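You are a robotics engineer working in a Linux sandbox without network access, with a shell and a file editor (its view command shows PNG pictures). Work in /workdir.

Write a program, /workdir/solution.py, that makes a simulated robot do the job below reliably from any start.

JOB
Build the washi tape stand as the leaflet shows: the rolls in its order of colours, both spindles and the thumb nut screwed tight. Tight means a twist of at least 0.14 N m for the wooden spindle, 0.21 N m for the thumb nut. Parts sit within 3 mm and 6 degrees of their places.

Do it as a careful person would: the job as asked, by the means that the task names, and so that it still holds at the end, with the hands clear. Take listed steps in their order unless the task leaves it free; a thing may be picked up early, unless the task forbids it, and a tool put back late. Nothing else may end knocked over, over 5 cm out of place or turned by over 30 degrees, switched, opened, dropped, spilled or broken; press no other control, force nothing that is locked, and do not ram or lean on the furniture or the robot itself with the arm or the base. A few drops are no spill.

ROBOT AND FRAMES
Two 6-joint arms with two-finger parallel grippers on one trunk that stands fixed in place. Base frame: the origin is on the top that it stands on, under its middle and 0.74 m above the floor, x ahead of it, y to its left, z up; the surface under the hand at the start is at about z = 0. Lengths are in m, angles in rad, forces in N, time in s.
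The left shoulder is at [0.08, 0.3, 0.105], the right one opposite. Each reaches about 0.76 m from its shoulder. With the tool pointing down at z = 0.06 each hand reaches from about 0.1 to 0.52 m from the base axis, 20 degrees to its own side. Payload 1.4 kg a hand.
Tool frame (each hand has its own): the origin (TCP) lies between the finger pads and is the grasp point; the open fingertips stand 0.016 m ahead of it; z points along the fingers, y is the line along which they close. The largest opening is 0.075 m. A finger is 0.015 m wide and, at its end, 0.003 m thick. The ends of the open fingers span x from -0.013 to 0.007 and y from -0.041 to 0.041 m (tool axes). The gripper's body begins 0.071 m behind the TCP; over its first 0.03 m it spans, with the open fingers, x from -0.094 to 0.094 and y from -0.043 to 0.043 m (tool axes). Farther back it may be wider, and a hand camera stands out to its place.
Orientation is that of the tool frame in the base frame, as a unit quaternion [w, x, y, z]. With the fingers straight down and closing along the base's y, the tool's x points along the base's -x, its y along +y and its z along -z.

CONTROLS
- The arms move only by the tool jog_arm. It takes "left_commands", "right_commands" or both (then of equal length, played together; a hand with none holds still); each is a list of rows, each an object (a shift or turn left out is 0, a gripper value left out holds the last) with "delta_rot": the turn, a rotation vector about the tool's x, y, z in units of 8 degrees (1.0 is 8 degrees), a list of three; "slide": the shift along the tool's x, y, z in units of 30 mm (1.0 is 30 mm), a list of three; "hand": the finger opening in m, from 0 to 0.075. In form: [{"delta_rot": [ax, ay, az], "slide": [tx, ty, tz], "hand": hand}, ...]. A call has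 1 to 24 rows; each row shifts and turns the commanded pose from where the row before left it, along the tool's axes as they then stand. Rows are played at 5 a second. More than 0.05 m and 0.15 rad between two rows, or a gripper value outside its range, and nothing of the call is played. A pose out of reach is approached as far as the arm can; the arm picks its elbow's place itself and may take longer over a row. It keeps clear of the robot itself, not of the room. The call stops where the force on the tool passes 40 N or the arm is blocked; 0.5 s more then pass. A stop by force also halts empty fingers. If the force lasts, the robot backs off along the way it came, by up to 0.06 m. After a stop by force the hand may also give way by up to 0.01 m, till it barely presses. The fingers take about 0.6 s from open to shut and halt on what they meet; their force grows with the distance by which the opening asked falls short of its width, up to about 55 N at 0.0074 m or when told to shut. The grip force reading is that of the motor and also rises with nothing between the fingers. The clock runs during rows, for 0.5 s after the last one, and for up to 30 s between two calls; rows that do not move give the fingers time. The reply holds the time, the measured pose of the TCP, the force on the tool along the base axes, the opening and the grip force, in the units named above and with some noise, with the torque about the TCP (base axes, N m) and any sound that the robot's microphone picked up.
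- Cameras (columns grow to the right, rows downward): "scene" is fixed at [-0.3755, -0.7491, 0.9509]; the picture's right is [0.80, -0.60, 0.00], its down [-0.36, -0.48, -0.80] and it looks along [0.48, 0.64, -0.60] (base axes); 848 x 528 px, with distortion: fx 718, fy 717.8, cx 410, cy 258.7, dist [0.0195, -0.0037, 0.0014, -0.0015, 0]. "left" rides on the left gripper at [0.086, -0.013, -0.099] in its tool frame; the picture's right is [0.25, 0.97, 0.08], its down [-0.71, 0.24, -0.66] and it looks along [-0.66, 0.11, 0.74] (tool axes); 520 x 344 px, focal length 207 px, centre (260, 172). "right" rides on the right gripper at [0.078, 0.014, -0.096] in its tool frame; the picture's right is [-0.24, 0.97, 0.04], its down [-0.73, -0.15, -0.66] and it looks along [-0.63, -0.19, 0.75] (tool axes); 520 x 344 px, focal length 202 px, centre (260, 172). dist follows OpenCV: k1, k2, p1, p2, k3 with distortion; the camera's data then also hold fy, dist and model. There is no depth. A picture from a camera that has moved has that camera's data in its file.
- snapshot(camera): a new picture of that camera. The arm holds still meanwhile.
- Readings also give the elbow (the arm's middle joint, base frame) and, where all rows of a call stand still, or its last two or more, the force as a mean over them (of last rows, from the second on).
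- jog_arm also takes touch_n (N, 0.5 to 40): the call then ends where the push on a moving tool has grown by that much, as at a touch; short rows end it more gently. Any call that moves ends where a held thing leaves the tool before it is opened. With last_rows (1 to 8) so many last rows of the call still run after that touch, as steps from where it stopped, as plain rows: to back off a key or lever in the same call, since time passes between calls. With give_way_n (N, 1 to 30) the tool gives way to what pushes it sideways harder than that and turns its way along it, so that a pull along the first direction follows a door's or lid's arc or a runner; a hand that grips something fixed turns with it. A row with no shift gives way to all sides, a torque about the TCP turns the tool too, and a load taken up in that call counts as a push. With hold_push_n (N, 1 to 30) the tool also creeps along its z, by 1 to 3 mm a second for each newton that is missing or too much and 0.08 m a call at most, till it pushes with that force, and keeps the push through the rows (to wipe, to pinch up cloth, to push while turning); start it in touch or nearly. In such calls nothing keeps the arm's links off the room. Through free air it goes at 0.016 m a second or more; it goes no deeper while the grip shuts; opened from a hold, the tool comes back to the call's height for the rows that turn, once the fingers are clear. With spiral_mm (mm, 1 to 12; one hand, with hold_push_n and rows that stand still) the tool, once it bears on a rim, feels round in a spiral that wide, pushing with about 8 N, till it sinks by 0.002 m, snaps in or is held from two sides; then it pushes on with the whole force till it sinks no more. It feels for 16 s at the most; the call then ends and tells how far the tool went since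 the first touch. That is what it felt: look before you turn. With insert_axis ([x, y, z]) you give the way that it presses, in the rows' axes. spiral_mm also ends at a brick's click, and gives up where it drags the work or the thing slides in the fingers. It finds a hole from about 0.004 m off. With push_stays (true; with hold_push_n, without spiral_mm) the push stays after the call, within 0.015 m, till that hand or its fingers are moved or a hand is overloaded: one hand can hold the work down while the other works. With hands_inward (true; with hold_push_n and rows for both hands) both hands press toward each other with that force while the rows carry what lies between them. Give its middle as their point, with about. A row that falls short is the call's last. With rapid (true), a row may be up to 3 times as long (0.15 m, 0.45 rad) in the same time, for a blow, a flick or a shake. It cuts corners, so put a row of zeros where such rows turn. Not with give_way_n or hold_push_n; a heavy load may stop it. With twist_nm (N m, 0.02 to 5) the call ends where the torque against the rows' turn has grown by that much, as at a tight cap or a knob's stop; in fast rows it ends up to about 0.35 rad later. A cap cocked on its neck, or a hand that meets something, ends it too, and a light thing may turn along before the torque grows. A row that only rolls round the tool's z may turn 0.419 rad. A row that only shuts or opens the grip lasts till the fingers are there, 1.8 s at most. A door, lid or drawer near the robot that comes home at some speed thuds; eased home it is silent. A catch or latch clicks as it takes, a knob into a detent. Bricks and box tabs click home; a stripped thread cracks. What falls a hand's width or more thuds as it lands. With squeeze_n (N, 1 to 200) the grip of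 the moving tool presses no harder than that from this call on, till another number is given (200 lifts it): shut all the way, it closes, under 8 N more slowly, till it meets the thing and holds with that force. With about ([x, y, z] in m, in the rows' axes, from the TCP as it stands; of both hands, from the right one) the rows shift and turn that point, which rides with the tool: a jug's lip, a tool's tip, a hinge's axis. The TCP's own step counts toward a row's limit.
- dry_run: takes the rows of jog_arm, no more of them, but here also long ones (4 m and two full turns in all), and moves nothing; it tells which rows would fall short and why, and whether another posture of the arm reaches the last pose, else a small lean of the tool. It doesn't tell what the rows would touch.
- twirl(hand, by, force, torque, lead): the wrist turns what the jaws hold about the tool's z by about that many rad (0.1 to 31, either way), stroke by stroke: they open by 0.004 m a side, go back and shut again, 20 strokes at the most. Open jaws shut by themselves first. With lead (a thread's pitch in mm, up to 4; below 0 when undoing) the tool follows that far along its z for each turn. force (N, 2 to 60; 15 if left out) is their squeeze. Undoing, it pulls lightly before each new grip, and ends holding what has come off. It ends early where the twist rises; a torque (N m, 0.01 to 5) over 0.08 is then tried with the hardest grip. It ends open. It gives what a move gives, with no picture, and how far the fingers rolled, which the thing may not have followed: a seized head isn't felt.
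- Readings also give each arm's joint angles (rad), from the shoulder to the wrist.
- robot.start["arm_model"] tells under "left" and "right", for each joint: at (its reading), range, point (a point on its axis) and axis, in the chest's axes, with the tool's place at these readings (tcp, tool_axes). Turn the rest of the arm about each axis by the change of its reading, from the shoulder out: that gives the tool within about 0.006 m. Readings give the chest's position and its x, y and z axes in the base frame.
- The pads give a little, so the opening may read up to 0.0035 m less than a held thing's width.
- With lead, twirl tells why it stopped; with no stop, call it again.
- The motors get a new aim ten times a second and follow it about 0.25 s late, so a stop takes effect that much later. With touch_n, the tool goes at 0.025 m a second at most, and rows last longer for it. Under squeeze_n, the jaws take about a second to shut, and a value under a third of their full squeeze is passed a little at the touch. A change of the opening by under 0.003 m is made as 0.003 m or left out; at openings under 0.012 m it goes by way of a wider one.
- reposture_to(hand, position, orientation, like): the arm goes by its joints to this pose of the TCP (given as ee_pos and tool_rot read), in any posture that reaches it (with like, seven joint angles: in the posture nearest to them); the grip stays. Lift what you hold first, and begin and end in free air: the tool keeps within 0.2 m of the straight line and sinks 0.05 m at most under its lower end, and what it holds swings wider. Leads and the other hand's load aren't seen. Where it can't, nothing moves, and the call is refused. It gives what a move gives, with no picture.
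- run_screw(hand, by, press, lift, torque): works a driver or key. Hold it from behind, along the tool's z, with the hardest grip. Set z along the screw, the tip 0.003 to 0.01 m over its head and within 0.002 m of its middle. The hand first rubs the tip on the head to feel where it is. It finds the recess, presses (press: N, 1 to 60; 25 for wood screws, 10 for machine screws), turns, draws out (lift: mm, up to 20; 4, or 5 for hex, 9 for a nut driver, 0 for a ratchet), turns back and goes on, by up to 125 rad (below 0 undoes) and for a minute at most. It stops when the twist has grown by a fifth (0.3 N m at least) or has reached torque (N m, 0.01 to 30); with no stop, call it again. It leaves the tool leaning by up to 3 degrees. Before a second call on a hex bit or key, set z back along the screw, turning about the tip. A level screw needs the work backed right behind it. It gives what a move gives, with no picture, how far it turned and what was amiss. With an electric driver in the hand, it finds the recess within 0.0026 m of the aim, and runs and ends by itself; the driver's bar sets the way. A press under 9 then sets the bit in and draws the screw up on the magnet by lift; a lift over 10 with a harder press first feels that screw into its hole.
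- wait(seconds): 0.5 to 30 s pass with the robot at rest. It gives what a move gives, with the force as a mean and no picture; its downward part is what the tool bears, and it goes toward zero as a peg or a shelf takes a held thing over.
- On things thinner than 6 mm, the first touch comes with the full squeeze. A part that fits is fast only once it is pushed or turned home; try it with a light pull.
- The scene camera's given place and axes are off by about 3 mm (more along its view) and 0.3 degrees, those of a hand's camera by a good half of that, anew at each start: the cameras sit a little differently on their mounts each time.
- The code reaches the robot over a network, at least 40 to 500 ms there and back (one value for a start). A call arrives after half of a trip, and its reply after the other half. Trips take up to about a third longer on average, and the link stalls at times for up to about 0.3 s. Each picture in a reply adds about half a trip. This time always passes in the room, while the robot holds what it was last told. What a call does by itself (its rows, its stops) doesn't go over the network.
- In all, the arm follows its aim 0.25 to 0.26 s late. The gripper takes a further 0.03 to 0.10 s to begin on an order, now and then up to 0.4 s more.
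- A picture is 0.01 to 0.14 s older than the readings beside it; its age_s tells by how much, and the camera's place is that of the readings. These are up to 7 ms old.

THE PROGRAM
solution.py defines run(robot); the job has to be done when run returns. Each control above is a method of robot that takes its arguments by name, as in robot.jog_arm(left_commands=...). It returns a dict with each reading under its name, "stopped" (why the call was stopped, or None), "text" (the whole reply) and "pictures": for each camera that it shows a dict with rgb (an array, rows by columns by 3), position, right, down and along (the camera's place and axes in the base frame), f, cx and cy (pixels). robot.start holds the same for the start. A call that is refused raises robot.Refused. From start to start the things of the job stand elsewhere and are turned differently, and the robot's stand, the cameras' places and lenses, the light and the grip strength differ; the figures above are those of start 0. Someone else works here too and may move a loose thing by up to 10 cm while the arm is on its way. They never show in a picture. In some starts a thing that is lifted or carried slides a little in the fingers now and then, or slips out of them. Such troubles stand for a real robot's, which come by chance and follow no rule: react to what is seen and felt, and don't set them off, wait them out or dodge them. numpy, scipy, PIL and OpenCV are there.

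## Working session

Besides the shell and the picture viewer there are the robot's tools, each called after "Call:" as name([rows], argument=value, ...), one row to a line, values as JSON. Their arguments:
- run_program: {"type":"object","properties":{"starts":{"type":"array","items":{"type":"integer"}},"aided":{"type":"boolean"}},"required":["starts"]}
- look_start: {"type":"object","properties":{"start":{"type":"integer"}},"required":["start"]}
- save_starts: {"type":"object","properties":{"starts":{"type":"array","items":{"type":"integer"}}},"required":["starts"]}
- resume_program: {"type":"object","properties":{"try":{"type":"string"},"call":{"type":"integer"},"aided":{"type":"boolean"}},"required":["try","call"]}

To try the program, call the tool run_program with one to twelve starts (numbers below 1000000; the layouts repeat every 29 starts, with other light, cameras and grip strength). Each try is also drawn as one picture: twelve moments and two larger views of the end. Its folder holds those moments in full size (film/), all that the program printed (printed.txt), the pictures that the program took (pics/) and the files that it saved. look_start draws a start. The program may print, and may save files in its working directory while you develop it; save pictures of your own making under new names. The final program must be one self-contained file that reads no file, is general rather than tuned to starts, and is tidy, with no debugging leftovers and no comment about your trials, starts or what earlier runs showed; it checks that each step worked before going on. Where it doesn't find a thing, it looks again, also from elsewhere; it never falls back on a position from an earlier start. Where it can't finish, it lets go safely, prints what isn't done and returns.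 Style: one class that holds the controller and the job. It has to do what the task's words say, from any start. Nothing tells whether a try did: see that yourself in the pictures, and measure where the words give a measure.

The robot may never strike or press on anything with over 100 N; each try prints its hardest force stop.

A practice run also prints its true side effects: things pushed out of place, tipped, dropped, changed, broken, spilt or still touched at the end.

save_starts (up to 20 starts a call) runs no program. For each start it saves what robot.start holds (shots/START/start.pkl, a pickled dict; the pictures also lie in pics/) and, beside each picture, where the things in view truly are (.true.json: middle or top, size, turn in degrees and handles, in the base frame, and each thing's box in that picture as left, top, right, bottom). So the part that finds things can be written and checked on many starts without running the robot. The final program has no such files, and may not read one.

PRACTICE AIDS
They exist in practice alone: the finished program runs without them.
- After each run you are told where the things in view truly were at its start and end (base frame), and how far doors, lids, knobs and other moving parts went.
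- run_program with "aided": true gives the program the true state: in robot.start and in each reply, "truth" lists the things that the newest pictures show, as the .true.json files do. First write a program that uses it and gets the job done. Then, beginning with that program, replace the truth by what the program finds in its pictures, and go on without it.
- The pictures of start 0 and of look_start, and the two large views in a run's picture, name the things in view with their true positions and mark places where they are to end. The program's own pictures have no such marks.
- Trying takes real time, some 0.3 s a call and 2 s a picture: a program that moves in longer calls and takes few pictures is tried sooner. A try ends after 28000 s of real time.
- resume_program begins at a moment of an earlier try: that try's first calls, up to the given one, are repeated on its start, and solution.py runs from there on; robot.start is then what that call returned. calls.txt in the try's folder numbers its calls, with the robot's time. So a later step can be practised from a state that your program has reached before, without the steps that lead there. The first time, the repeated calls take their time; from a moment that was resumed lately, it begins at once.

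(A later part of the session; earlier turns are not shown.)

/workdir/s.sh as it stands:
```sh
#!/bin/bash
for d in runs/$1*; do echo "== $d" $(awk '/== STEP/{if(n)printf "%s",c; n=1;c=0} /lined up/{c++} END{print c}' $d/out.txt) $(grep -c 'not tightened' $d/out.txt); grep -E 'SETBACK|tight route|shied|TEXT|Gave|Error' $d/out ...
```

Call:
run_program(starts=[596,598,602,603,604,612], aided=true)

```text
start 596: the program ran to its end; ended at 1441 s after 983 calls; force stops 0; side effects: none; picture: runs/058_start596/film.png
truly, at the start (base frame, m): iron stand base middle [0.357, 0.054, 0.048], turned -101.0 degrees; brass tube middle [0.291, -0.115, 0.03], turned -84.0 degrees; red dotty washi roll middle [0.481, -0.068, 0.005], turned -138.0 degrees; orange dotty washi roll middle [0.264, 0.061, 0.005], turned 103.0 degrees; yellow dotty washi roll middle [0.193, -0.032, 0.005], turned -61.0 degrees; green dotty washi roll middle [0.476, 0.072, 0.005], turned -144.0 degrees; teal dotty washi roll middle [0.384, -0.132, 0.005], turned 133.0 degrees; blue dotty washi roll middle [0.238, 0.238, 0.005], turned -117.0 degrees; purple dotty washi roll middle [0.324, 0.247, 0.005], turned -87.0 degrees; pink dotty washi roll middle [0.178, -0.18, 0.005], turned 166.0 degrees; keeper bar middle [0.46, 0.158, 0.003], turned -14.0 degrees; wooden spindle middle [0.426, 0.25, 0.012], turned 148.0 degrees; wooden spindle middle [0.219, 0.143, 0.012], turned 30.0 degrees; thumb nut middle [0.333, -0.19, 0.005], turned 153.0 degrees; brass press cap middle [0.387, -0.26, 0.004], turned 129.0 degrees; brass press cap middle [0.415, -0.333, 0.004], turned 29.0 degrees
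truly, at the end (base frame, m): iron stand base middle [0.357, 0.055, 0.048], turned -102.0 degrees; brass tube middle [0.356, 0.054, 0.048], turned -57.0 degrees; red dotty washi roll middle [0.367, 0.101, 0.023], turned 167.0 degrees; orange dotty washi roll middle [0.367, 0.101, 0.038], turned 112.0 degrees; yellow dotty washi roll middle [0.366, 0.101, 0.053], turned -78.0 degrees; green dotty washi roll middle [0.367, 0.102, 0.068], turned -123.0 degrees; teal dotty washi roll middle [0.347, 0.008, 0.023], turned -180.0 degrees; blue dotty washi roll middle [0.347, 0.007, 0.038], turned 178.0 degrees; purple dotty washi roll middle [0.347, 0.007, 0.053], turned -127.0 degrees; pink dotty washi roll middle [0.346, 0.007, 0.068], turned 131.0 degrees; keeper bar middle [0.356, 0.055, 0.085], turned -103.0 degrees; wooden spindle middle [0.346, 0.008, 0.052], turned 122.0 degrees; wooden spindle middle [0.367, 0.102, 0.052], turned -104.0 degrees; thumb nut middle [0.357, 0.055, 0.097], turned -29.0 degrees; plaque back middle [0.297, -0.484, 0.025], turned -94.0 degrees; yellow star charm middle [0.247, -0.347, 0.002], turned -103.0 degrees

start 598: the program ran to its end; ended at 1304 s after 837 calls; force stops 0; side effects: none; picture: runs/058_start598/film.png
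truly, at the start (base frame, m): iron stand base middle [0.394, 0.044, 0.05], turned -78.0 degrees; brass tube middle [0.234, -0.002, 0.032], turned -103.0 degrees; red dotty washi roll middle [0.18, 0.025, 0.007], turned -76.0 degrees; orange dotty washi roll middle [0.409, -0.105, 0.007], turned -178.0 degrees; yellow dotty washi roll middle [0.461, 0.189, 0.007], turned -11.0 degrees; green dotty washi roll middle [0.085, -0.072, 0.007], turned -167.0 degrees; teal dotty washi roll middle [0.479, 0.055, 0.007], turned -145.0 degrees; blue dotty washi roll middle [0.211, -0.124, 0.007], turned 149.0 degrees; purple dotty washi roll middle [0.284, 0.164, 0.007], turned -113.0 degrees; pink dotty washi roll middle [0.146, 0.193, 0.007], turned 69.0 degrees; keeper bar middle [0.337, 0.318, 0.005], turned 65.0 degrees; wooden spindle middle [0.294, 0.222, 0.014], turned 165.0 degrees; wooden spindle middle [0.482, 0.312, 0.014], turned 22.0 degrees; thumb nut middle [0.379, -0.163, 0.007], turned -26.0 degrees; brass press cap middle [0.372, -0.33, 0.006], turned 61.0 degrees; brass press cap middle [0.389, -0.245, 0.006], turned 99.0 degrees
truly, at the end (base frame, m): iron stand base middle [0.394, 0.045, 0.05], turned -77.0 degrees; brass tube middle [0.393, 0.045, 0.05], turned -57.0 degrees; red dotty washi roll middle [0.382, 0.091, 0.025], turned 0.0 degrees; orange dotty washi roll middle [0.382, 0.091, 0.04], turned 175.0 degrees; yellow dotty washi roll middle [0.382, 0.091, 0.055], turned -62.0 degrees; green dotty washi roll middle [0.382, 0.091, 0.07], turned -121.0 degrees; teal dotty washi roll middle [0.404, -0.003, 0.025], turned 129.0 degrees; blue dotty washi roll middle [0.404, -0.003, 0.04], turned -180.0 degrees; purple dotty washi roll middle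 [0.403, -0.002, 0.055], turned -128.0 degrees; pink dotty washi roll middle [0.403, -0.002, 0.07], turned -39.0 degrees; keeper bar middle [0.393, 0.045, 0.087], turned -77.0 degrees; wooden spindle middle [0.404, -0.002, 0.054], turned -76.0 degrees; wooden spindle middle [0.383, 0.091, 0.054], turned 32.0 degrees; thumb nut middle [0.394, 0.045, 0.099], turned 141.0 degrees; plaque back middle [0.291, -0.427, 0.027], turned -95.0 degrees; yellow star charm middle [0.2, -0.296, 0.004], turned -113.0 degrees

start 602: the program ran to its end; ended at 1548 s after 1118 calls; force stops 0; side effects: none; picture: runs/058_start602/film.png
truly, at the start (base frame, m): iron stand base middle [0.435, 0.019, 0.042], turned 177.0 degrees; brass tube middle [0.303, -0.009, 0.024], turned -123.0 degrees; red dotty washi roll middle [0.339, 0.284, -0.001], turned 145.0 degrees; orange dotty washi roll middle [0.42, 0.29, -0.001], turned -26.0 degrees; yellow dotty washi roll middle [0.457, 0.189, -0.001], turned -13.0 degrees; green dotty washi roll middle [0.247, 0.318, -0.001], turned -4.0 degrees; teal dotty washi roll middle [0.572, -0.128, -0.001], turned 167.0 degrees; blue dotty washi roll middle [0.242, -0.094, -0.001], turned -80.0 degrees; purple dotty washi roll middle [0.25, 0.196, -0.001], turned 22.0 degrees; pink dotty washi roll middle [0.379, -0.074, -0.001], turned -31.0 degrees; keeper bar middle [0.195, 0.253, -0.004], turned -1.0 degrees; wooden spindle middle [0.255, 0.068, 0.005], turned 47.0 degrees; wooden spindle middle [0.485, -0.069, 0.005], turned 1.0 degrees; thumb nut middle [0.344, 0.123, -0.002], turned 168.0 degrees; brass press cap middle [0.372, -0.311, -0.002], turned 147.0 degrees; brass press cap middle [0.442, -0.288,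 -0.002], turned 92.0 degrees
truly, at the end (base frame, m): iron stand base middle [0.435, 0.022, 0.042], turned 177.0 degrees; brass tube middle [0.435, 0.023, 0.042], turned -98.0 degrees; red dotty washi roll middle [0.483, 0.019, 0.017], turned 127.0 degrees; orange dotty washi roll middle [0.484, 0.02, 0.032], turned -70.0 degrees; yellow dotty washi roll middle [0.484, 0.02, 0.047], turned -14.0 degrees; green dotty washi roll middle [0.484, 0.02, 0.062], turned -96.0 degrees; teal dotty washi roll middle [0.387, 0.025, 0.017], turned 126.0 degrees; blue dotty washi roll middle [0.388, 0.025, 0.032], turned -39.0 degrees; purple dotty washi roll middle [0.388, 0.025, 0.047], turned 68.0 degrees; pink dotty washi roll middle [0.388, 0.025, 0.062], turned 0.0 degrees; keeper bar middle [0.436, 0.023, 0.079], turned -4.0 degrees; wooden spindle middle [0.483, 0.019, 0.046], turned 125.0 degrees; wooden spindle middle [0.387, 0.025, 0.046], turned 171.0 degrees; thumb nut middle [0.435, 0.022, 0.091], turned 165.0 degrees; pink disc charm middle [0.227, -0.368, -0.004], turned -121.0 degrees; yellow star charm middle [0.215, -0.317, -0.004], turned -136.0 degrees

start 603: the program ran to its end; ended at 1442 s after 860 calls; force stops 0; side effects: none; picture: runs/058_start603/film.png
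truly, at the start (base frame, m): iron stand base middle [0.294, 0.046, 0.043], turned 171.0 degrees; brass tube middle [0.191, 0.1, 0.024], turned -113.0 degrees; red dotty washi roll middle [0.429, 0.145, -0.001], turned -14.0 degrees; orange dotty washi roll middle [0.306, -0.051, -0.001], turned -116.0 degrees; yellow dotty washi roll middle [0.418, -0.163, -0.001], turned 139.0 degrees; green dotty washi roll middle [0.227, 0.181, -0.001], turned 8.0 degrees; teal dotty washi roll middle [0.356, 0.159, -0.001], turned -35.0 degrees; blue dotty washi roll middle [0.217, -0.038, -0.001], turned 70.0 degrees; purple dotty washi roll middle [0.091, 0.144, -0.001], turned 172.0 degrees; pink dotty washi roll middle [0.053, -0.139, -0.001], turned -101.0 degrees; keeper bar middle [0.41, 0.27, -0.003], turned -35.0 degrees; wooden spindle middle [0.324, 0.246, 0.006], turned 58.0 degrees; wooden spindle middle [0.224, -0.101, 0.006], turned 177.0 degrees; thumb nut middle [0.325, -0.101, -0.001], turned 103.0 degrees; brass press cap middle [0.348, -0.262, -0.002], turned 90.0 degrees; brass press cap middle [0.283, -0.302, -0.002], turned 65.0 degrees
truly, at the end (base frame, m): iron stand base middle [0.293, 0.049, 0.043], turned 166.0 degrees; brass tube middle [0.293, 0.048, 0.042], turned -11.0 degrees; red dotty washi roll middle [0.34, 0.038, 0.017], turned 24.0 degrees; orange dotty washi roll middle [0.339, 0.037, 0.032], turned -122.0 degrees; yellow dotty washi roll middle [0.34, 0.038, 0.047], turned 78.0 degrees; green dotty washi roll middle [0.34, 0.037, 0.062], turned 58.0 degrees; teal dotty washi roll middle [0.247, 0.061, 0.017], turned 149.0 degrees; blue dotty washi roll middle [0.246, 0.061, 0.032], turned 101.0 degrees; purple dotty washi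 roll middle [0.246, 0.061, 0.047], turned -174.0 degrees; pink dotty washi roll middle [0.246, 0.061, 0.062], turned -165.0 degrees; keeper bar middle [0.292, 0.048, 0.079], turned -14.0 degrees; wooden spindle middle [0.246, 0.06, 0.047], turned 167.0 degrees; wooden spindle middle [0.34, 0.037, 0.047], turned 74.0 degrees; thumb nut middle [0.293, 0.049, 0.091], turned 175.0 degrees; plaque back middle [0.265, -0.45, 0.02], turned -92.0 degrees; starry backing board middle [0.367, -0.429, 0.007], turned -72.0 degrees

start 604: the program ran to its end; ended at 1103 s after 855 calls; force stops 0; side effects: none; picture: runs/058_start604/film.png
truly, at the start (base frame, m): iron stand base middle [0.314, 0.346, 0.046], turned -68.0 degrees; brass tube middle [0.229, 0.274, 0.027], turned -112.0 degrees; red dotty washi roll middle [0.283, 0.605, 0.003], turned 143.0 degrees; orange dotty washi roll middle [0.196, 0.449, 0.003], turned 178.0 degrees; yellow dotty washi roll middle [0.248, 0.128, 0.003], turned 169.0 degrees; green dotty washi roll middle [0.452, 0.119, 0.003], turned -118.0 degrees; teal dotty washi roll middle [0.034, 0.485, 0.003], turned 8.0 degrees; blue dotty washi roll middle [0.349, 0.223, 0.003], turned -65.0 degrees; purple dotty washi roll middle [0.349, 0.478, 0.003], turned 170.0 degrees; pink dotty washi roll middle [0.431, 0.557, 0.003], turned -69.0 degrees; keeper bar middle [0.076, 0.592, 0.0], turned -179.0 degrees; wooden spindle middle [0.337, 0.586, 0.009], turned 81.0 degrees; wooden spindle middle [0.456, 0.267, 0.009], turned -135.0 degrees; thumb nut middle [0.126, 0.245, 0.002], turned -80.0 degrees; clear pane middle [0.366, -0.351, 0.011], turned -85.0 degrees; teal front frame middle [0.456, -0.344, 0.011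], turned -85.0 degrees
truly, at the end (base frame, m): iron stand base middle [0.314, 0.347, 0.046], turned -69.0 degrees; brass tube middle [0.315, 0.347, 0.045], turned -121.0 degrees; red dotty washi roll middle [0.296, 0.39, 0.021], turned 143.0 degrees; orange dotty washi roll middle [0.296, 0.391, 0.036], turned 177.0 degrees; yellow dotty washi roll middle [0.296, 0.391, 0.051], turned -52.0 degrees; green dotty washi roll middle [0.298, 0.391, 0.066], turned -61.0 degrees; teal dotty washi roll middle [0.332, 0.302, 0.021], turned -135.0 degrees; blue dotty washi roll middle [0.331, 0.301, 0.036], turned 31.0 degrees; purple dotty washi roll middle [0.331, 0.303, 0.051], turned 142.0 degrees; pink dotty washi roll middle [0.332, 0.303, 0.066], turned -133.0 degrees; keeper bar middle [0.315, 0.347, 0.083], turned 111.0 degrees; wooden spindle middle [0.332, 0.302, 0.05], turned 78.0 degrees; wooden spindle middle [0.297, 0.391, 0.05], turned -114.0 degrees; thumb nut middle [0.314, 0.347, 0.095], turned 17.0 degrees; thick spacer frame middle [0.277, -0.359, 0.014], turned -85.0 degrees; clear pane middle [0.366, -0.351, 0.011], turned -85.0 degrees

start 612: the program ran to its end; ended at 1190 s after 805 calls; force stops 0; side effects: none; picture: runs/058_start612/film.png
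truly, at the start (base frame, m): iron stand base middle [0.315, 0.083, 0.047], turned -72.0 degrees; brass tube middle [0.386, -0.017, 0.029], turned -108.0 degrees; red dotty washi roll middle [0.195, 0.025, 0.004], turned -3.0 degrees; orange dotty washi roll middle [0.239, 0.237, 0.004], turned 142.0 degrees; yellow dotty washi roll middle [0.387, 0.245, 0.004], turned 155.0 degrees; green dotty washi roll middle [0.365, -0.074, 0.004], turned 94.0 degrees; teal dotty washi roll middle [0.4, -0.197, 0.004], turned 142.0 degrees; blue dotty washi roll middle [0.17, 0.18, 0.004], turned -121.0 degrees; purple dotty washi roll middle [0.263, -0.051, 0.004], turned -32.0 degrees; pink dotty washi roll middle [0.257, -0.214, 0.004], turned -46.0 degrees; keeper bar middle [0.39, 0.315, 0.002], turned 176.0 degrees; wooden spindle middle [0.466, 0.043, 0.011], turned -160.0 degrees; thumb nut middle [0.465, 0.171, 0.004], turned -167.0 degrees; brass press cap middle [0.413, -0.281, 0.003], turned 71.0 degrees; brass press cap middle [0.453, -0.301, 0.003], turned 116.0 degrees; brass press cap middle [0.333, -0.316, 0.003], turned 102.0 degrees
truly, at the end (base frame, m): iron stand base middle [0.312, 0.083, 0.047], turned -70.0 degrees; brass tube middle [0.311, 0.083, 0.047], turned -144.0 degrees; red dotty washi roll middle [0.295, 0.129, 0.022], turned 129.0 degrees; orange dotty washi roll middle [0.296, 0.128, 0.037], turned 75.0 degrees; yellow dotty washi roll middle [0.295, 0.127, 0.052], turned 84.0 degrees; green dotty washi roll middle [0.294, 0.129, 0.067], turned 104.0 degrees; teal dotty washi roll middle [0.329, 0.037, 0.022], turned 101.0 degrees; blue dotty washi roll middle [0.328, 0.037, 0.037], turned -71.0 degrees; purple dotty washi roll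 middle [0.327, 0.038, 0.052], turned -5.0 degrees; pink dotty washi roll middle [0.329, 0.037, 0.067], turned -104.0 degrees; keeper bar middle [0.311, 0.083, 0.084], turned 110.0 degrees; wooden spindle middle [0.295, 0.128, 0.051], turned 65.0 degrees; thumb nut middle [0.312, 0.083, 0.096], turned -20.0 degrees; pink disc charm middle [0.253, -0.44, 0.001], turned -53.0 degrees; yellow star charm middle [0.201, -0.331, 0.001], turned -57.0 degrees; brass press cap middle [0.299, -0.357, 0.003], turned 136.0 degrees
```

```bash
cd /workdir && cp final_v3.py solution.py; ./s.sh 058; for d in runs/058*; do echo $d; grep RES $d/out.txt; done
```

```text
== runs/058_start596 6121111111111 0
== runs/058_start598 1121111111121 0
== runs/058_start602 1132111111124 0
== runs/058_start603 1111111111111 0
== runs/058_start604 1111111111111 0
== runs/058_start612 1111111111111 0
#568 840s SETBACK ('the pink roll is not where it was')
#634 929s SETBACK ('the left arm  row 3 (left hand): the held thing left the tool
runs/058_start596
RES left  tilt 0 friction 0.02 | 17 26:1 38:1 40:1 38:1 37:1 34:1 31:1 21:1 17:1 17:1 23:1 28:1 33:1
RES right tilt 0 friction 0.02 | 0 12:1 21:1 21:1 21:1 28:1 37:1 41:1 48:1 52:1
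RES thumb tilt 6 friction 0.02 | 8 22:1 31:1 33:3 31:3 34:4 32:5 31:5 27:6 32:7
runs/058_start598
RES left  tilt 21 friction 0.02 | 14 25 23 23 20 29 31 33 41 49 51
RES right tilt 7 friction 0.02 | 19 31 45 49
RES thumb tilt 7 friction 0.03 | 15:1 28:1 30:2 39:3 37:5 34:6 39:7
runs/058_start602
RES left  tilt 28 friction 0.02 | 11:1 34:1 47:1 49:1
RES right tilt 21 friction 0.03 | 17 32 33 40 35 35 30 34 34 39 45 57
RES thumb tilt 21 friction 0.03 | 17:1 28:1 34:1 38:2 42:3 39:4 44:6 45:7
runs/058_start603
RES left  tilt 0 friction 0.01 | 11 21 22 28 23 21 29 31 35:-1 40:-1 45:-1 53:-1
RES right tilt 0 friction 0.03 | 12 15 24:-1b 33b 28b 33b 23b 20b 16b 18b 25b 35b 37:-1b 41b
RES thumb tilt 7 friction 0.03 | 12 24 32:1 36:3 33:4 38:5 37:6 39:7
runs/058_start604
RES left  tilt 0 friction 0.03 | 2 11 14 17 25 27 29 43 39 44:1
RES right tilt 0 friction 0.03 | 4 16 21 19 16 20 24 35 40 46 43
RES thumb tilt 7 friction 0.01 | 17 17 31:1 34:1 27:2 27:2 29:2 26:3 25:3 15:3 12:3 10:3 9:3 15:3
runs/058_start612
RES left  tilt 21 friction 0.02 | 2 12 22 22 34 39 53 47
RES right tilt 0 friction -0.01 | 1 16 26 35 42 49 50
RES thumb tilt 0 friction 0.02 | 1 10 12 19 24 26:1 32:2 34:3 37:4 43:5 41:5 39:6 43:7
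```

```bash
cd /workdir && sed -n '/STEP left/,/ screw /p' runs/058_start596/out.txt | grep -E 'lined|push [34]|plan|held|first' | cut -c1-165 | head -48; grep 'MOUNTED left' runs/058_start596/out.txt
```

```text
#28 44s plan left spindle left cost 8.50 0.81 3.13 tilt -60.00 0 via ([0.25 -0.01 0.00] 1.00)
#40 88s  look 5 base 0.50 ((base 0.50)) held 0.83 [41.9 -0.0 33.1] [-49.8 -0.0]
#44 93s plan left spindle left cost 3.41 0.23 3.12 tilt -0.00 0 via None
#55 108s  look 6 base 0.86 () held 0.82 [-1.2 -0.4 59.0] [-0.53 0.65]
#57 109s  look 6 base 0.87 () held 0.81 [-1.2 -0.3 59.6] [-0.60 0.63]
#57 109s lined up 0 ([0.2 0.1 29.2] [-0.32 0.10])
#58 111s first ([0.3 -1.2 26.6] [0.22 -0.04]) [-1.0 1.1 1.4]
#60 119s push 3.00 36 0.00 sunk -0.43 ([0.6 1.7 27.0] [-0.7 1.0]) [0.8 -0.7 3.1] 0.00
#61 124s push 4.00 22 -2.09 sunk 0.31 ([3.8 3.8 26.7] [0.27 0.84]) [1.8 -0.1 3.2] 0.02
#66 131s  look 6 base 0.87 () held 0.82 [-1.1 -0.2 59.1] [-0.68 0.64]
#68 132s  look 6 base 0.88 () held 0.85 [-1.2 -0.4 59.3] [-0.67 0.69]
#69 134s lined up 1 ([0.3 0.1 29.5] [-0.18 0.39])
#70 134s first ([0.2 -0.6 27.1] [0.20 0.11]) [-2.6 1.4 1.5]
#72 143s push 3.00 36 0.00 sunk -0.05 ([2.0 0.7 27.2] [-0.6 1.1]) [2.1 -0.1 1.2] 0.00
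#73 148s push 4.00 22 -1.83 sunk 0.22 ([2.6 3.4 26.9] [0.07 0.75]) [-0.7 -0.5 2.1] 0.01
#77 153s  look 6 base 0.85 () held 0.85 [-1.5 -0.5 59.4] [-0.73 0.70]
#79 155s  look 6 base 0.89 () held 0.83 [-1.3 -0.3 59.7] [-0.81 0.67]
#82 158s lined up 3 ([1.0 1.0 30.2] [-0.23 0.41])
#83 159s first ([0.7 -0.3 26.7] [0.46 0.10]) [-2.0 1.0 0.9]
#85 167s push 3.00 36 0.00 sunk -0.21 ([2.0 -0.6 26.9] [-0.6 1.2]) [0.6 -0.1 1.4] 0.03
#86 172s push 4.00 22 -1.83 sunk -0.05 ([1.8 1.4 26.9] [0.34 0.39]) [0.2 0.7 1.9] 0.04
#90 178s  look 6 base 0.86 () held 0.88 [-1.1 -0.1 59.1] [-0.76 0.69]
#92 179s  look 6 base 0.89 () held 0.86 [-1.1 -0.4 59.4] [-0.83 0.72]
#94 181s lined up 2 ([-1.5 1.0 29.3] [-0.39 0.41])
#95 182s first ([-1.4 0.1 27.0] [0.16 0.26]) [-1.5 1.0 2.3]
#97 191s push 3.00 36 0.00 sunk -0.20 ([-2.5 0.0 27.2] [-0.3 1.2]) [1.4 -1.3 1.8] 0.03
#98 196s push 4.00 22 -1.83 sunk 0.22 ([0.6 3.9 26.9] [0.09 0.74]) [-0.2 0.4 5.3] 0.01
#102 201s  look 6 base 0.83 () held 0.81 [-0.8 -0.1 58.9] [-0.74 0.74]
#104 202s  look 6 base 0.85 () held 0.82 [-1.0 -0.2 59.1] [-0.69 0.70]
#107 206s lined up 3 ([0.7 -1.1 30.6] [-0.28 0.47])
#108 206s first ([0.8 -2.1 27.3] [0.50 0.22]) [-1.4 0.8 1.0]
#110 215s push 3.00 36 0.00 sunk -0.03 ([0.8 -1.8 27.4] [-0.3 1.5]) [1.1 -0.3 1.0] 0.00
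#111 220s push 4.00 22 -1.83 sunk 0.50 ([1.9 1.9 26.8] [0.09 0.85]) [-1.3 1.6 1.0] 0.03
#114 224s  look 6 base 0.96 () held 0.85 [-1.0 -0.2 58.8] [-0.78 0.68]
#116 226s  look 6 base 0.98 () held 0.84 [-1.1 -0.0 58.8] [-0.78 0.67]
#123 232s lined up 6 ([1.2 1.2 29.5] [-0.21 0.71])
#124 233s first ([0.3 -0.0 24.9] [0.46 0.24]) [-2.7 3.0 1.3]
#126 242s push 3.00 36 0.00 sunk 0.20 ([0.5 0.2 24.7] [-0.6 1.3]) [3.7 -1.9 2.1] 0.01
#127 247s push 4.00 22 -1.83 sunk 0.94 ([0.2 0.2 23.8] [1.0 0.5]) [-0.7 1.1 3.9] 0.06
#323 495s MOUNTED left spindle [-47.5 0.3 19.1] (T [366.0 102.0 16.0] -104 0) (T [357.0 55.0 -2.0] -101 0)
```

```bash
cd /workdir && cmp solution.py final.py && cmp solution.py runs/054_start579/solution.py && echo same
```

```text
same
```

Call:
run_program(starts=[616,617,618,619,620,621,622])

```text
start 616: the program ran to its end; ended at 881 s after 616 calls; force stops 0; side effects: none; picture: runs/059_start616/film.png
truly, at the start (base frame, m): iron stand base middle [0.305, 0.164, 0.042], turned 18.0 degrees; brass tube middle [0.329, 0.023, 0.023], turned -75.0 degrees; red dotty washi roll middle [0.478, 0.035, -0.002], turned -79.0 degrees; orange dotty washi roll middle [0.281, 0.08, -0.002], turned 114.0 degrees; yellow dotty washi roll middle [0.132, 0.217, -0.002], turned 94.0 degrees; green dotty washi roll middle [0.367, 0.057, -0.002], turned -163.0 degrees; teal dotty washi roll middle [0.122, -0.002, -0.002], turned -18.0 degrees; blue dotty washi roll middle [0.467, 0.189, -0.002], turned 21.0 degrees; purple dotty washi roll middle [0.161, -0.089, -0.002], turned -73.0 degrees; pink dotty washi roll middle [0.407, -0.138, -0.002], turned -137.0 degrees; keeper bar middle [0.308, 0.375, -0.004], turned -28.0 degrees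; wooden spindle middle [0.21, 0.006, 0.005], turned 92.0 degrees; wooden spindle middle [0.412, -0.071, 0.005], turned 6.0 degrees; thumb nut middle [0.423, 0.067, -0.002], turned 33.0 degrees; brass press cap middle [0.394, -0.308, -0.003], turned 139.0 degrees; brass press cap middle [0.358, -0.257, -0.003], turned 133.0 degrees
truly, at the end (base frame, m): iron stand base middle [0.304, 0.163, 0.042], turned 15.0 degrees; brass tube middle [0.305, 0.163, 0.041], turned -17.0 degrees; red dotty washi roll middle [0.258, 0.151, 0.016], turned -64.0 degrees; orange dotty washi roll middle [0.257, 0.151, 0.031], turned 173.0 degrees; yellow dotty washi roll middle [0.258, 0.151, 0.046], turned -38.0 degrees; green dotty washi roll middle [0.258, 0.151, 0.061], turned -165.0 degrees; teal dotty washi roll middle [0.35, 0.176, 0.016], turned 22.0 degrees; blue dotty washi roll middle [0.35, 0.176, 0.031], turned 92.0 degrees; purple dotty washi roll middle [0.351, 0.176, 0.046], turned -15.0 degrees; pink dotty washi roll middle [0.35, 0.176, 0.061], turned -107.0 degrees; keeper bar middle [0.305, 0.163, 0.078], turned 16.0 degrees; wooden spindle middle [0.258, 0.15, 0.045], turned -132.0 degrees; thumb nut middle [0.304, 0.163, 0.09], turned 87.0 degrees; plaque back middle [0.32, -0.416, 0.018], turned -92.0 degrees; thick spacer frame middle [0.244, -0.619, 0.01], turned -92.0 degrees; clear pane middle [0.333, -0.621, 0.006], turned -92.0 degrees
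The stand is built.

start 617: the program ran to its end; ended at 1164 s after 671 calls; force stops 0; side effects: none; picture: runs/059_start617/film.png
truly, at the start (base frame, m): iron stand base middle [0.33, 0.302, 0.045], turned -80.0 degrees; brass tube middle [0.241, 0.16, 0.026], turned -116.0 degrees; red dotty washi roll middle [0.325, 0.02, 0.002], turned 93.0 degrees; orange dotty washi roll middle [0.118, 0.511, 0.002], turned -73.0 degrees; yellow dotty washi roll middle [0.337, 0.536, 0.002], turned 77.0 degrees; teal dotty washi roll middle [0.311, 0.484, 0.002], turned 54.0 degrees; blue dotty washi roll middle [0.423, 0.344, 0.002], turned 10.0 degrees; purple dotty washi roll middle [0.421, 0.061, 0.002], turned -132.0 degrees; pink dotty washi roll middle [0.206, 0.126, 0.002], turned 142.0 degrees; keeper bar middle [0.141, 0.371, -0.001], turned 86.0 degrees; wooden spindle middle [0.336, 0.149, 0.008], turned 21.0 degrees; wooden spindle middle [0.449, 0.243, 0.008], turned -85.0 degrees; thumb nut middle [0.181, 0.201, 0.001], turned -179.0 degrees; starry backing board middle [0.381, -0.246, 0.01], turned -94.0 degrees; shaker plaque leaflet middle [0.571, -0.3, 0.127], turned -94.0 degrees; plaque back middle [0.271, -0.238, 0.022], turned -94.0 degrees
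truly, at the end (base frame, m): iron stand base middle [0.328, 0.302, 0.045], turned -80.0 degrees; brass tube middle [0.329, 0.302, 0.044], turned -64.0 degrees; red dotty washi roll middle [0.319, 0.35, 0.02], turned -169.0 degrees; orange dotty washi roll middle [0.32, 0.348, 0.035], turned -123.0 degrees; yellow dotty washi roll middle [0.321, 0.349, 0.05], turned 55.0 degrees; green dotty washi roll middle [0.32, 0.348, 0.065], turned 52.0 degrees; teal dotty washi roll middle [0.336, 0.255, 0.02], turned -49.0 degrees; blue dotty washi roll middle [0.336, 0.254, 0.035], turned -81.0 degrees; purple dotty washi roll middle [0.335, 0.254, 0.05], turned -69.0 degrees; pink dotty washi roll middle [0.336, 0.254, 0.065], turned 125.0 degrees; keeper bar middle [0.329, 0.303, 0.082], turned -81.0 degrees; wooden spindle middle [0.336, 0.254, 0.049], turned -36.0 degrees; wooden spindle middle [0.32, 0.349, 0.049], turned 37.0 degrees; thumb nut middle [0.328, 0.302, 0.094], turned 8.0 degrees; thick spacer frame middle [0.186, -0.437, 0.013], turned -94.0 degrees; clear pane middle [0.276, -0.444, 0.01], turned -94.0 degrees
The stand is built.

start 618: the program ran to its end; ended at 951 s after 648 calls; force stops 0; side effects: none; picture: runs/059_start618/film.png
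truly, at the start (base frame, m): iron stand base middle [0.393, 0.187, 0.043], turned -66.0 degrees; brass tube middle [0.246, 0.088, 0.025], turned -102.0 degrees; red dotty washi roll middle [0.456, 0.012, 0.0], turned 22.0 degrees; orange dotty washi roll middle [0.194, 0.207, 0.0], turned 148.0 degrees; yellow dotty washi roll middle [0.368, 0.021, 0.0], turned 172.0 degrees; green dotty washi roll middle [0.419, -0.103, 0.0], turned -175.0 degrees; teal dotty washi roll middle [0.302, 0.361, 0.0], turned -67.0 degrees; blue dotty washi roll middle [0.166, 0.314, 0.0], turned 92.0 degrees; purple dotty washi roll middle [0.488, 0.349, 0.0], turned 37.0 degrees; pink dotty washi roll middle [0.196, 0.459, 0.0], turned -144.0 degrees; keeper bar middle [0.447, 0.416, -0.003], turned 169.0 degrees; wooden spindle middle [0.157, 0.397, 0.006], turned -36.0 degrees; wooden spindle middle [0.089, 0.089, 0.006], turned -82.0 degrees; thumb nut middle [0.28, 0.179, -0.001], turned 160.0 degrees; starry backing board middle [0.4, -0.335, 0.008], turned -95.0 degrees; plaque back middle [0.291, -0.325, 0.02], turned -95.0 degrees
truly, at the end (base frame, m): iron stand base middle [0.392, 0.186, 0.043], turned -66.0 degrees; brass tube middle [0.393, 0.186, 0.043], turned -112.0 degrees; red dotty washi roll middle [0.372, 0.23, 0.018], turned -21.0 degrees; orange dotty washi roll middle [0.373, 0.229, 0.033], turned 85.0 degrees; yellow dotty washi roll middle [0.372, 0.23, 0.048], turned 170.0 degrees; green dotty washi roll middle [0.372, 0.229, 0.063], turned -146.0 degrees; teal dotty washi roll middle [0.411, 0.142, 0.018], turned -115.0 degrees; blue dotty washi roll middle [0.411, 0.142, 0.033], turned 147.0 degrees; purple dotty washi roll middle [0.411, 0.143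, 0.048], turned -6.0 degrees; pink dotty washi roll middle [0.411, 0.143, 0.063], turned 139.0 degrees; keeper bar middle [0.392, 0.185, 0.08], turned 114.0 degrees; wooden spindle middle [0.411, 0.142, 0.047], turned -142.0 degrees; wooden spindle middle [0.373, 0.23, 0.047], turned 133.0 degrees; thumb nut middle [0.392, 0.186, 0.092], turned -54.0 degrees; thick spacer frame middle [0.204, -0.524, 0.011], turned -95.0 degrees; clear pane middle [0.294, -0.531, 0.008], turned -95.0 degrees
The stand is built.

start 619: the program ran to its end; ended at 1228 s after 771 calls; force stops 0; side effects: none; picture: runs/059_start619/film.png
truly, at the start (base frame, m): iron stand base middle [0.346, 0.083, 0.041], turned -84.0 degrees; brass tube middle [0.247, 0.137, 0.023], turned -122.0 degrees; red dotty washi roll middle [0.433, 0.12, -0.002], turned -76.0 degrees; orange dotty washi roll middle [0.371, -0.189, -0.002], turned 166.0 degrees; yellow dotty washi roll middle [0.344, 0.241, -0.002], turned 122.0 degrees; green dotty washi roll middle [0.459, -0.252, -0.002], turned 168.0 degrees; teal dotty washi roll middle [0.501, 0.301, -0.002], turned -4.0 degrees; blue dotty washi roll middle [0.477, 0.163, -0.002], turned 44.0 degrees; purple dotty washi roll middle [0.333, -0.045, -0.002], turned 115.0 degrees; pink dotty washi roll middle [0.205, 0.045, -0.002], turned -123.0 degrees; keeper bar middle [0.417, 0.221, -0.004], turned -89.0 degrees; wooden spindle middle [0.419, -0.134, 0.005], turned 124.0 degrees; wooden spindle middle [0.196, -0.104, 0.005], turned 169.0 degrees; thumb nut middle [0.057, -0.121, -0.002], turned 33.0 degrees; brass press cap middle [0.4, -0.304, -0.003], turned 56.0 degrees; brass press cap middle [0.39, -0.243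, -0.003], turned 88.0 degrees
truly, at the end (base frame, m): iron stand base middle [0.346, 0.083, 0.041], turned -84.0 degrees; brass tube middle [0.346, 0.083, 0.041], turned -156.0 degrees; red dotty washi roll middle [0.34, 0.13, 0.016], turned 80.0 degrees; orange dotty washi roll middle [0.34, 0.131, 0.031], turned 164.0 degrees; yellow dotty washi roll middle [0.341, 0.131, 0.046], turned 47.0 degrees; green dotty washi roll middle [0.341, 0.13, 0.061], turned -148.0 degrees; teal dotty washi roll middle [0.351, 0.036, 0.016], turned -127.0 degrees; blue dotty washi roll middle [0.352, 0.035, 0.031], turned -156.0 degrees; purple dotty washi roll middle [0.35, 0.035, 0.046], turned 142.0 degrees; pink dotty washi roll middle [0.352, 0.035, 0.061], turned -96.0 degrees; keeper bar middle [0.346, 0.082, 0.078], turned 96.0 degrees; wooden spindle middle [0.341, 0.13, 0.045], turned -176.0 degrees; wooden spindle middle [0.351, 0.035, 0.045], turned 124.0 degrees; thumb nut middle [0.346, 0.083, 0.09], turned -160.0 degrees; pink disc charm middle [0.23, -0.441, -0.005], turned -77.0 degrees; plaque back middle [0.313, -0.466, 0.018], turned -91.0 degrees
The stand is built.

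start 620: the program ran to its end; ended at 1307 s after 675 calls; force stops 0; side effects: none; picture: runs/059_start620/film.png
truly, at the start (base frame, m): iron stand base middle [0.348, 0.204, 0.05], turned 88.0 degrees; brass tube middle [0.327, 0.07, 0.031], turned -108.0 degrees; red dotty washi roll middle [0.319, 0.413, 0.007], turned 39.0 degrees; orange dotty washi roll middle [0.318, -0.009, 0.007], turned 21.0 degrees; yellow dotty washi roll middle [0.494, 0.267, 0.007], turned -107.0 degrees; green dotty washi roll middle [0.517, 0.143, 0.007], turned 34.0 degrees; teal dotty washi roll middle [0.128, -0.013, 0.007], turned 6.0 degrees; blue dotty washi roll middle [0.125, 0.417, 0.007], turned -83.0 degrees; purple dotty washi roll middle [0.478, 0.08, 0.007], turned 135.0 degrees; pink dotty washi roll middle [0.372, 0.075, 0.007], turned -143.0 degrees; keeper bar middle [0.457, 0.396, 0.004], turned 6.0 degrees; wooden spindle middle [0.445, 0.144, 0.013], turned 29.0 degrees; wooden spindle middle [0.405, -0.054, 0.013], turned 126.0 degrees; thumb nut middle [0.245, 0.169, 0.006], turned -79.0 degrees; starry backing board middle [0.409, -0.301, 0.012], turned -97.0 degrees; brass press cap middle [0.367, -0.2, 0.006], turned 42.0 degrees
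truly, at the end (base frame, m): iron stand base middle [0.348, 0.203, 0.05], turned 88.0 degrees; brass tube middle [0.348, 0.204, 0.049], turned -71.0 degrees; red dotty washi roll middle [0.347, 0.156, 0.025], turned -29.0 degrees; orange dotty washi roll middle [0.346, 0.155, 0.04], turned 28.0 degrees; yellow dotty washi roll middle [0.346, 0.156, 0.055], turned -149.0 degrees; green dotty washi roll middle [0.346, 0.155, 0.07], turned -7.0 degrees; teal dotty washi roll middle [0.351, 0.252, 0.025], turned 119.0 degrees; blue dotty washi roll middle [0.349, 0.251, 0.04], turned -33.0 degrees; purple dotty washi roll middle [0.349, 0.252, 0.055], turned -71.0 degrees; pink dotty washi roll middle [0.349, 0.251, 0.07], turned 178.0 degrees; keeper bar middle [0.348, 0.204, 0.087], turned -92.0 degrees; wooden spindle middle [0.35, 0.251, 0.054], turned 158.0 degrees; wooden spindle middle [0.346, 0.155, 0.054], turned 160.0 degrees; thumb nut middle [0.348, 0.203, 0.099], turned 78.0 degrees; thick spacer frame middle [0.197, -0.515, 0.018], turned -97.0 degrees; clear pane middle [0.287, -0.526, 0.015], turned -97.0 degrees
The stand is built.

start 621: the program ran to its end; ended at 1497 s after 727 calls; force stops 0; side effects: none; picture: runs/059_start621/film.png
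truly, at the start (base frame, m): iron stand base middle [0.344, 0.345, 0.05], turned -84.0 degrees; brass tube middle [0.258, 0.28, 0.031], turned -85.0 degrees; red dotty washi roll middle [0.342, 0.543, 0.007], turned -104.0 degrees; orange dotty washi roll middle [0.472, 0.139, 0.007], turned 12.0 degrees; yellow dotty washi roll middle [0.193, 0.569, 0.007], turned -112.0 degrees; green dotty washi roll middle [0.067, 0.601, 0.007], turned 91.0 degrees; teal dotty washi roll middle [0.171, 0.46, 0.007], turned -156.0 degrees; purple dotty washi roll middle [0.432, 0.448, 0.007], turned 177.0 degrees; pink dotty washi roll middle [0.439, 0.268, 0.007], turned 168.0 degrees; keeper bar middle [0.454, 0.579, 0.004], turned -85.0 degrees; wooden spindle middle [0.267, 0.618, 0.013], turned -131.0 degrees; wooden spindle middle [0.39, 0.141, 0.013], turned -13.0 degrees; thumb nut middle [0.362, 0.193, 0.006], turned 36.0 degrees; teal front frame middle [0.446, -0.351, 0.015], turned -87.0 degrees; clear pane middle [0.356, -0.356, 0.015], turned -87.0 degrees; thick spacer frame middle [0.266, -0.361, 0.018], turned -87.0 degrees
truly, at the end (base frame, m): iron stand base middle [0.343, 0.345, 0.05], turned -84.0 degrees; brass tube middle [0.343, 0.345, 0.049], turned -60.0 degrees; red dotty washi roll middle [0.338, 0.392, 0.025], turned -97.0 degrees; orange dotty washi roll middle [0.338, 0.392, 0.04], turned 27.0 degrees; yellow dotty washi roll middle [0.338, 0.392, 0.055], turned -118.0 degrees; green dotty washi roll middle [0.338, 0.391, 0.07], turned 42.0 degrees; teal dotty washi roll middle [0.349, 0.297, 0.025], turned 111.0 degrees; blue dotty washi roll middle [0.347, 0.297, 0.04], turned -63.0 degrees; purple dotty washi roll middle [0.347,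 0.296, 0.055], turned 42.0 degrees; pink dotty washi roll middle [0.348, 0.297, 0.07], turned 93.0 degrees; keeper bar middle [0.342, 0.345, 0.087], turned 96.0 degrees; wooden spindle middle [0.348, 0.297, 0.054], turned 141.0 degrees; wooden spindle middle [0.338, 0.392, 0.054], turned -179.0 degrees; thumb nut middle [0.343, 0.345, 0.099], turned 165.0 degrees; thick spacer frame middle [0.266, -0.361, 0.018], turned -87.0 degrees; clear pane middle [0.356, -0.356, 0.015], turned -87.0 degrees
The stand is built.

start 622: the program ran to its end; ended at 1287 s after 642 calls; force stops 0; side effects: none; picture: runs/059_start622/film.png
truly, at the start (base frame, m): iron stand base middle [0.284, 0.071, 0.045], turned 176.0 degrees; brass tube middle [0.227, -0.006, 0.026], turned -45.0 degrees; red dotty washi roll middle [0.475, 0.079, 0.002], turned 11.0 degrees; orange dotty washi roll middle [0.47, -0.171, 0.002], turned -126.0 degrees; yellow dotty washi roll middle [0.362, -0.015, 0.002], turned -143.0 degrees; green dotty washi roll middle [0.277, 0.33, 0.002], turned 54.0 degrees; teal dotty washi roll middle [0.374, -0.077, 0.002], turned 28.0 degrees; blue dotty washi roll middle [0.268, 0.234, 0.002], turned -106.0 degrees; purple dotty washi roll middle [0.164, 0.264, 0.002], turned 79.0 degrees; pink dotty washi roll middle [0.372, -0.139, 0.002], turned 16.0 degrees; keeper bar middle [0.349, 0.279, -0.001], turned 107.0 degrees; wooden spindle middle [0.448, 0.246, 0.008], turned -66.0 degrees; wooden spindle middle [0.437, 0.125, 0.008], turned 58.0 degrees; thumb nut middle [0.121, 0.182, 0.001], turned -69.0 degrees; brass press cap middle [0.39, -0.33, 0.001], turned 62.0 degrees; brass press cap middle [0.338, -0.274, 0.001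], turned 126.0 degrees
truly, at the end (base frame, m): iron stand base middle [0.282, 0.07, 0.045], turned 171.0 degrees; red dotty washi roll middle [0.329, 0.062, 0.02], turned 79.0 degrees; orange dotty washi roll middle [0.33, 0.063, 0.035], turned -83.0 degrees; yellow dotty washi roll middle [0.331, 0.062, 0.05], turned -153.0 degrees; green dotty washi roll middle [0.33, 0.063, 0.065], turned 94.0 degrees; teal dotty washi roll middle [0.235, 0.077, 0.02], turned -62.0 degrees; blue dotty washi roll middle [0.235, 0.077, 0.035], turned -139.0 degrees; purple dotty washi roll middle [0.234, 0.076, 0.05], turned -89.0 degrees; pink dotty washi roll middle [0.235, 0.077, 0.065], turned 65.0 degrees; keeper bar middle [0.283, 0.07, 0.082], turned 171.0 degrees; wooden spindle middle [0.33, 0.062, 0.049], turned 94.0 degrees; wooden spindle middle [0.235, 0.077, 0.049], turned 70.0 degrees; thumb nut middle [0.282, 0.07, 0.094], turned -14.0 degrees; pink disc charm middle [0.269, -0.409, -0.001], turned -87.0 degrees; yellow star charm middle [0.245, -0.331, -0.001], turned -81.0 degrees; plaque back middle [0.37, -0.459, 0.022], turned -84.0 degrees
The stand is built.
```

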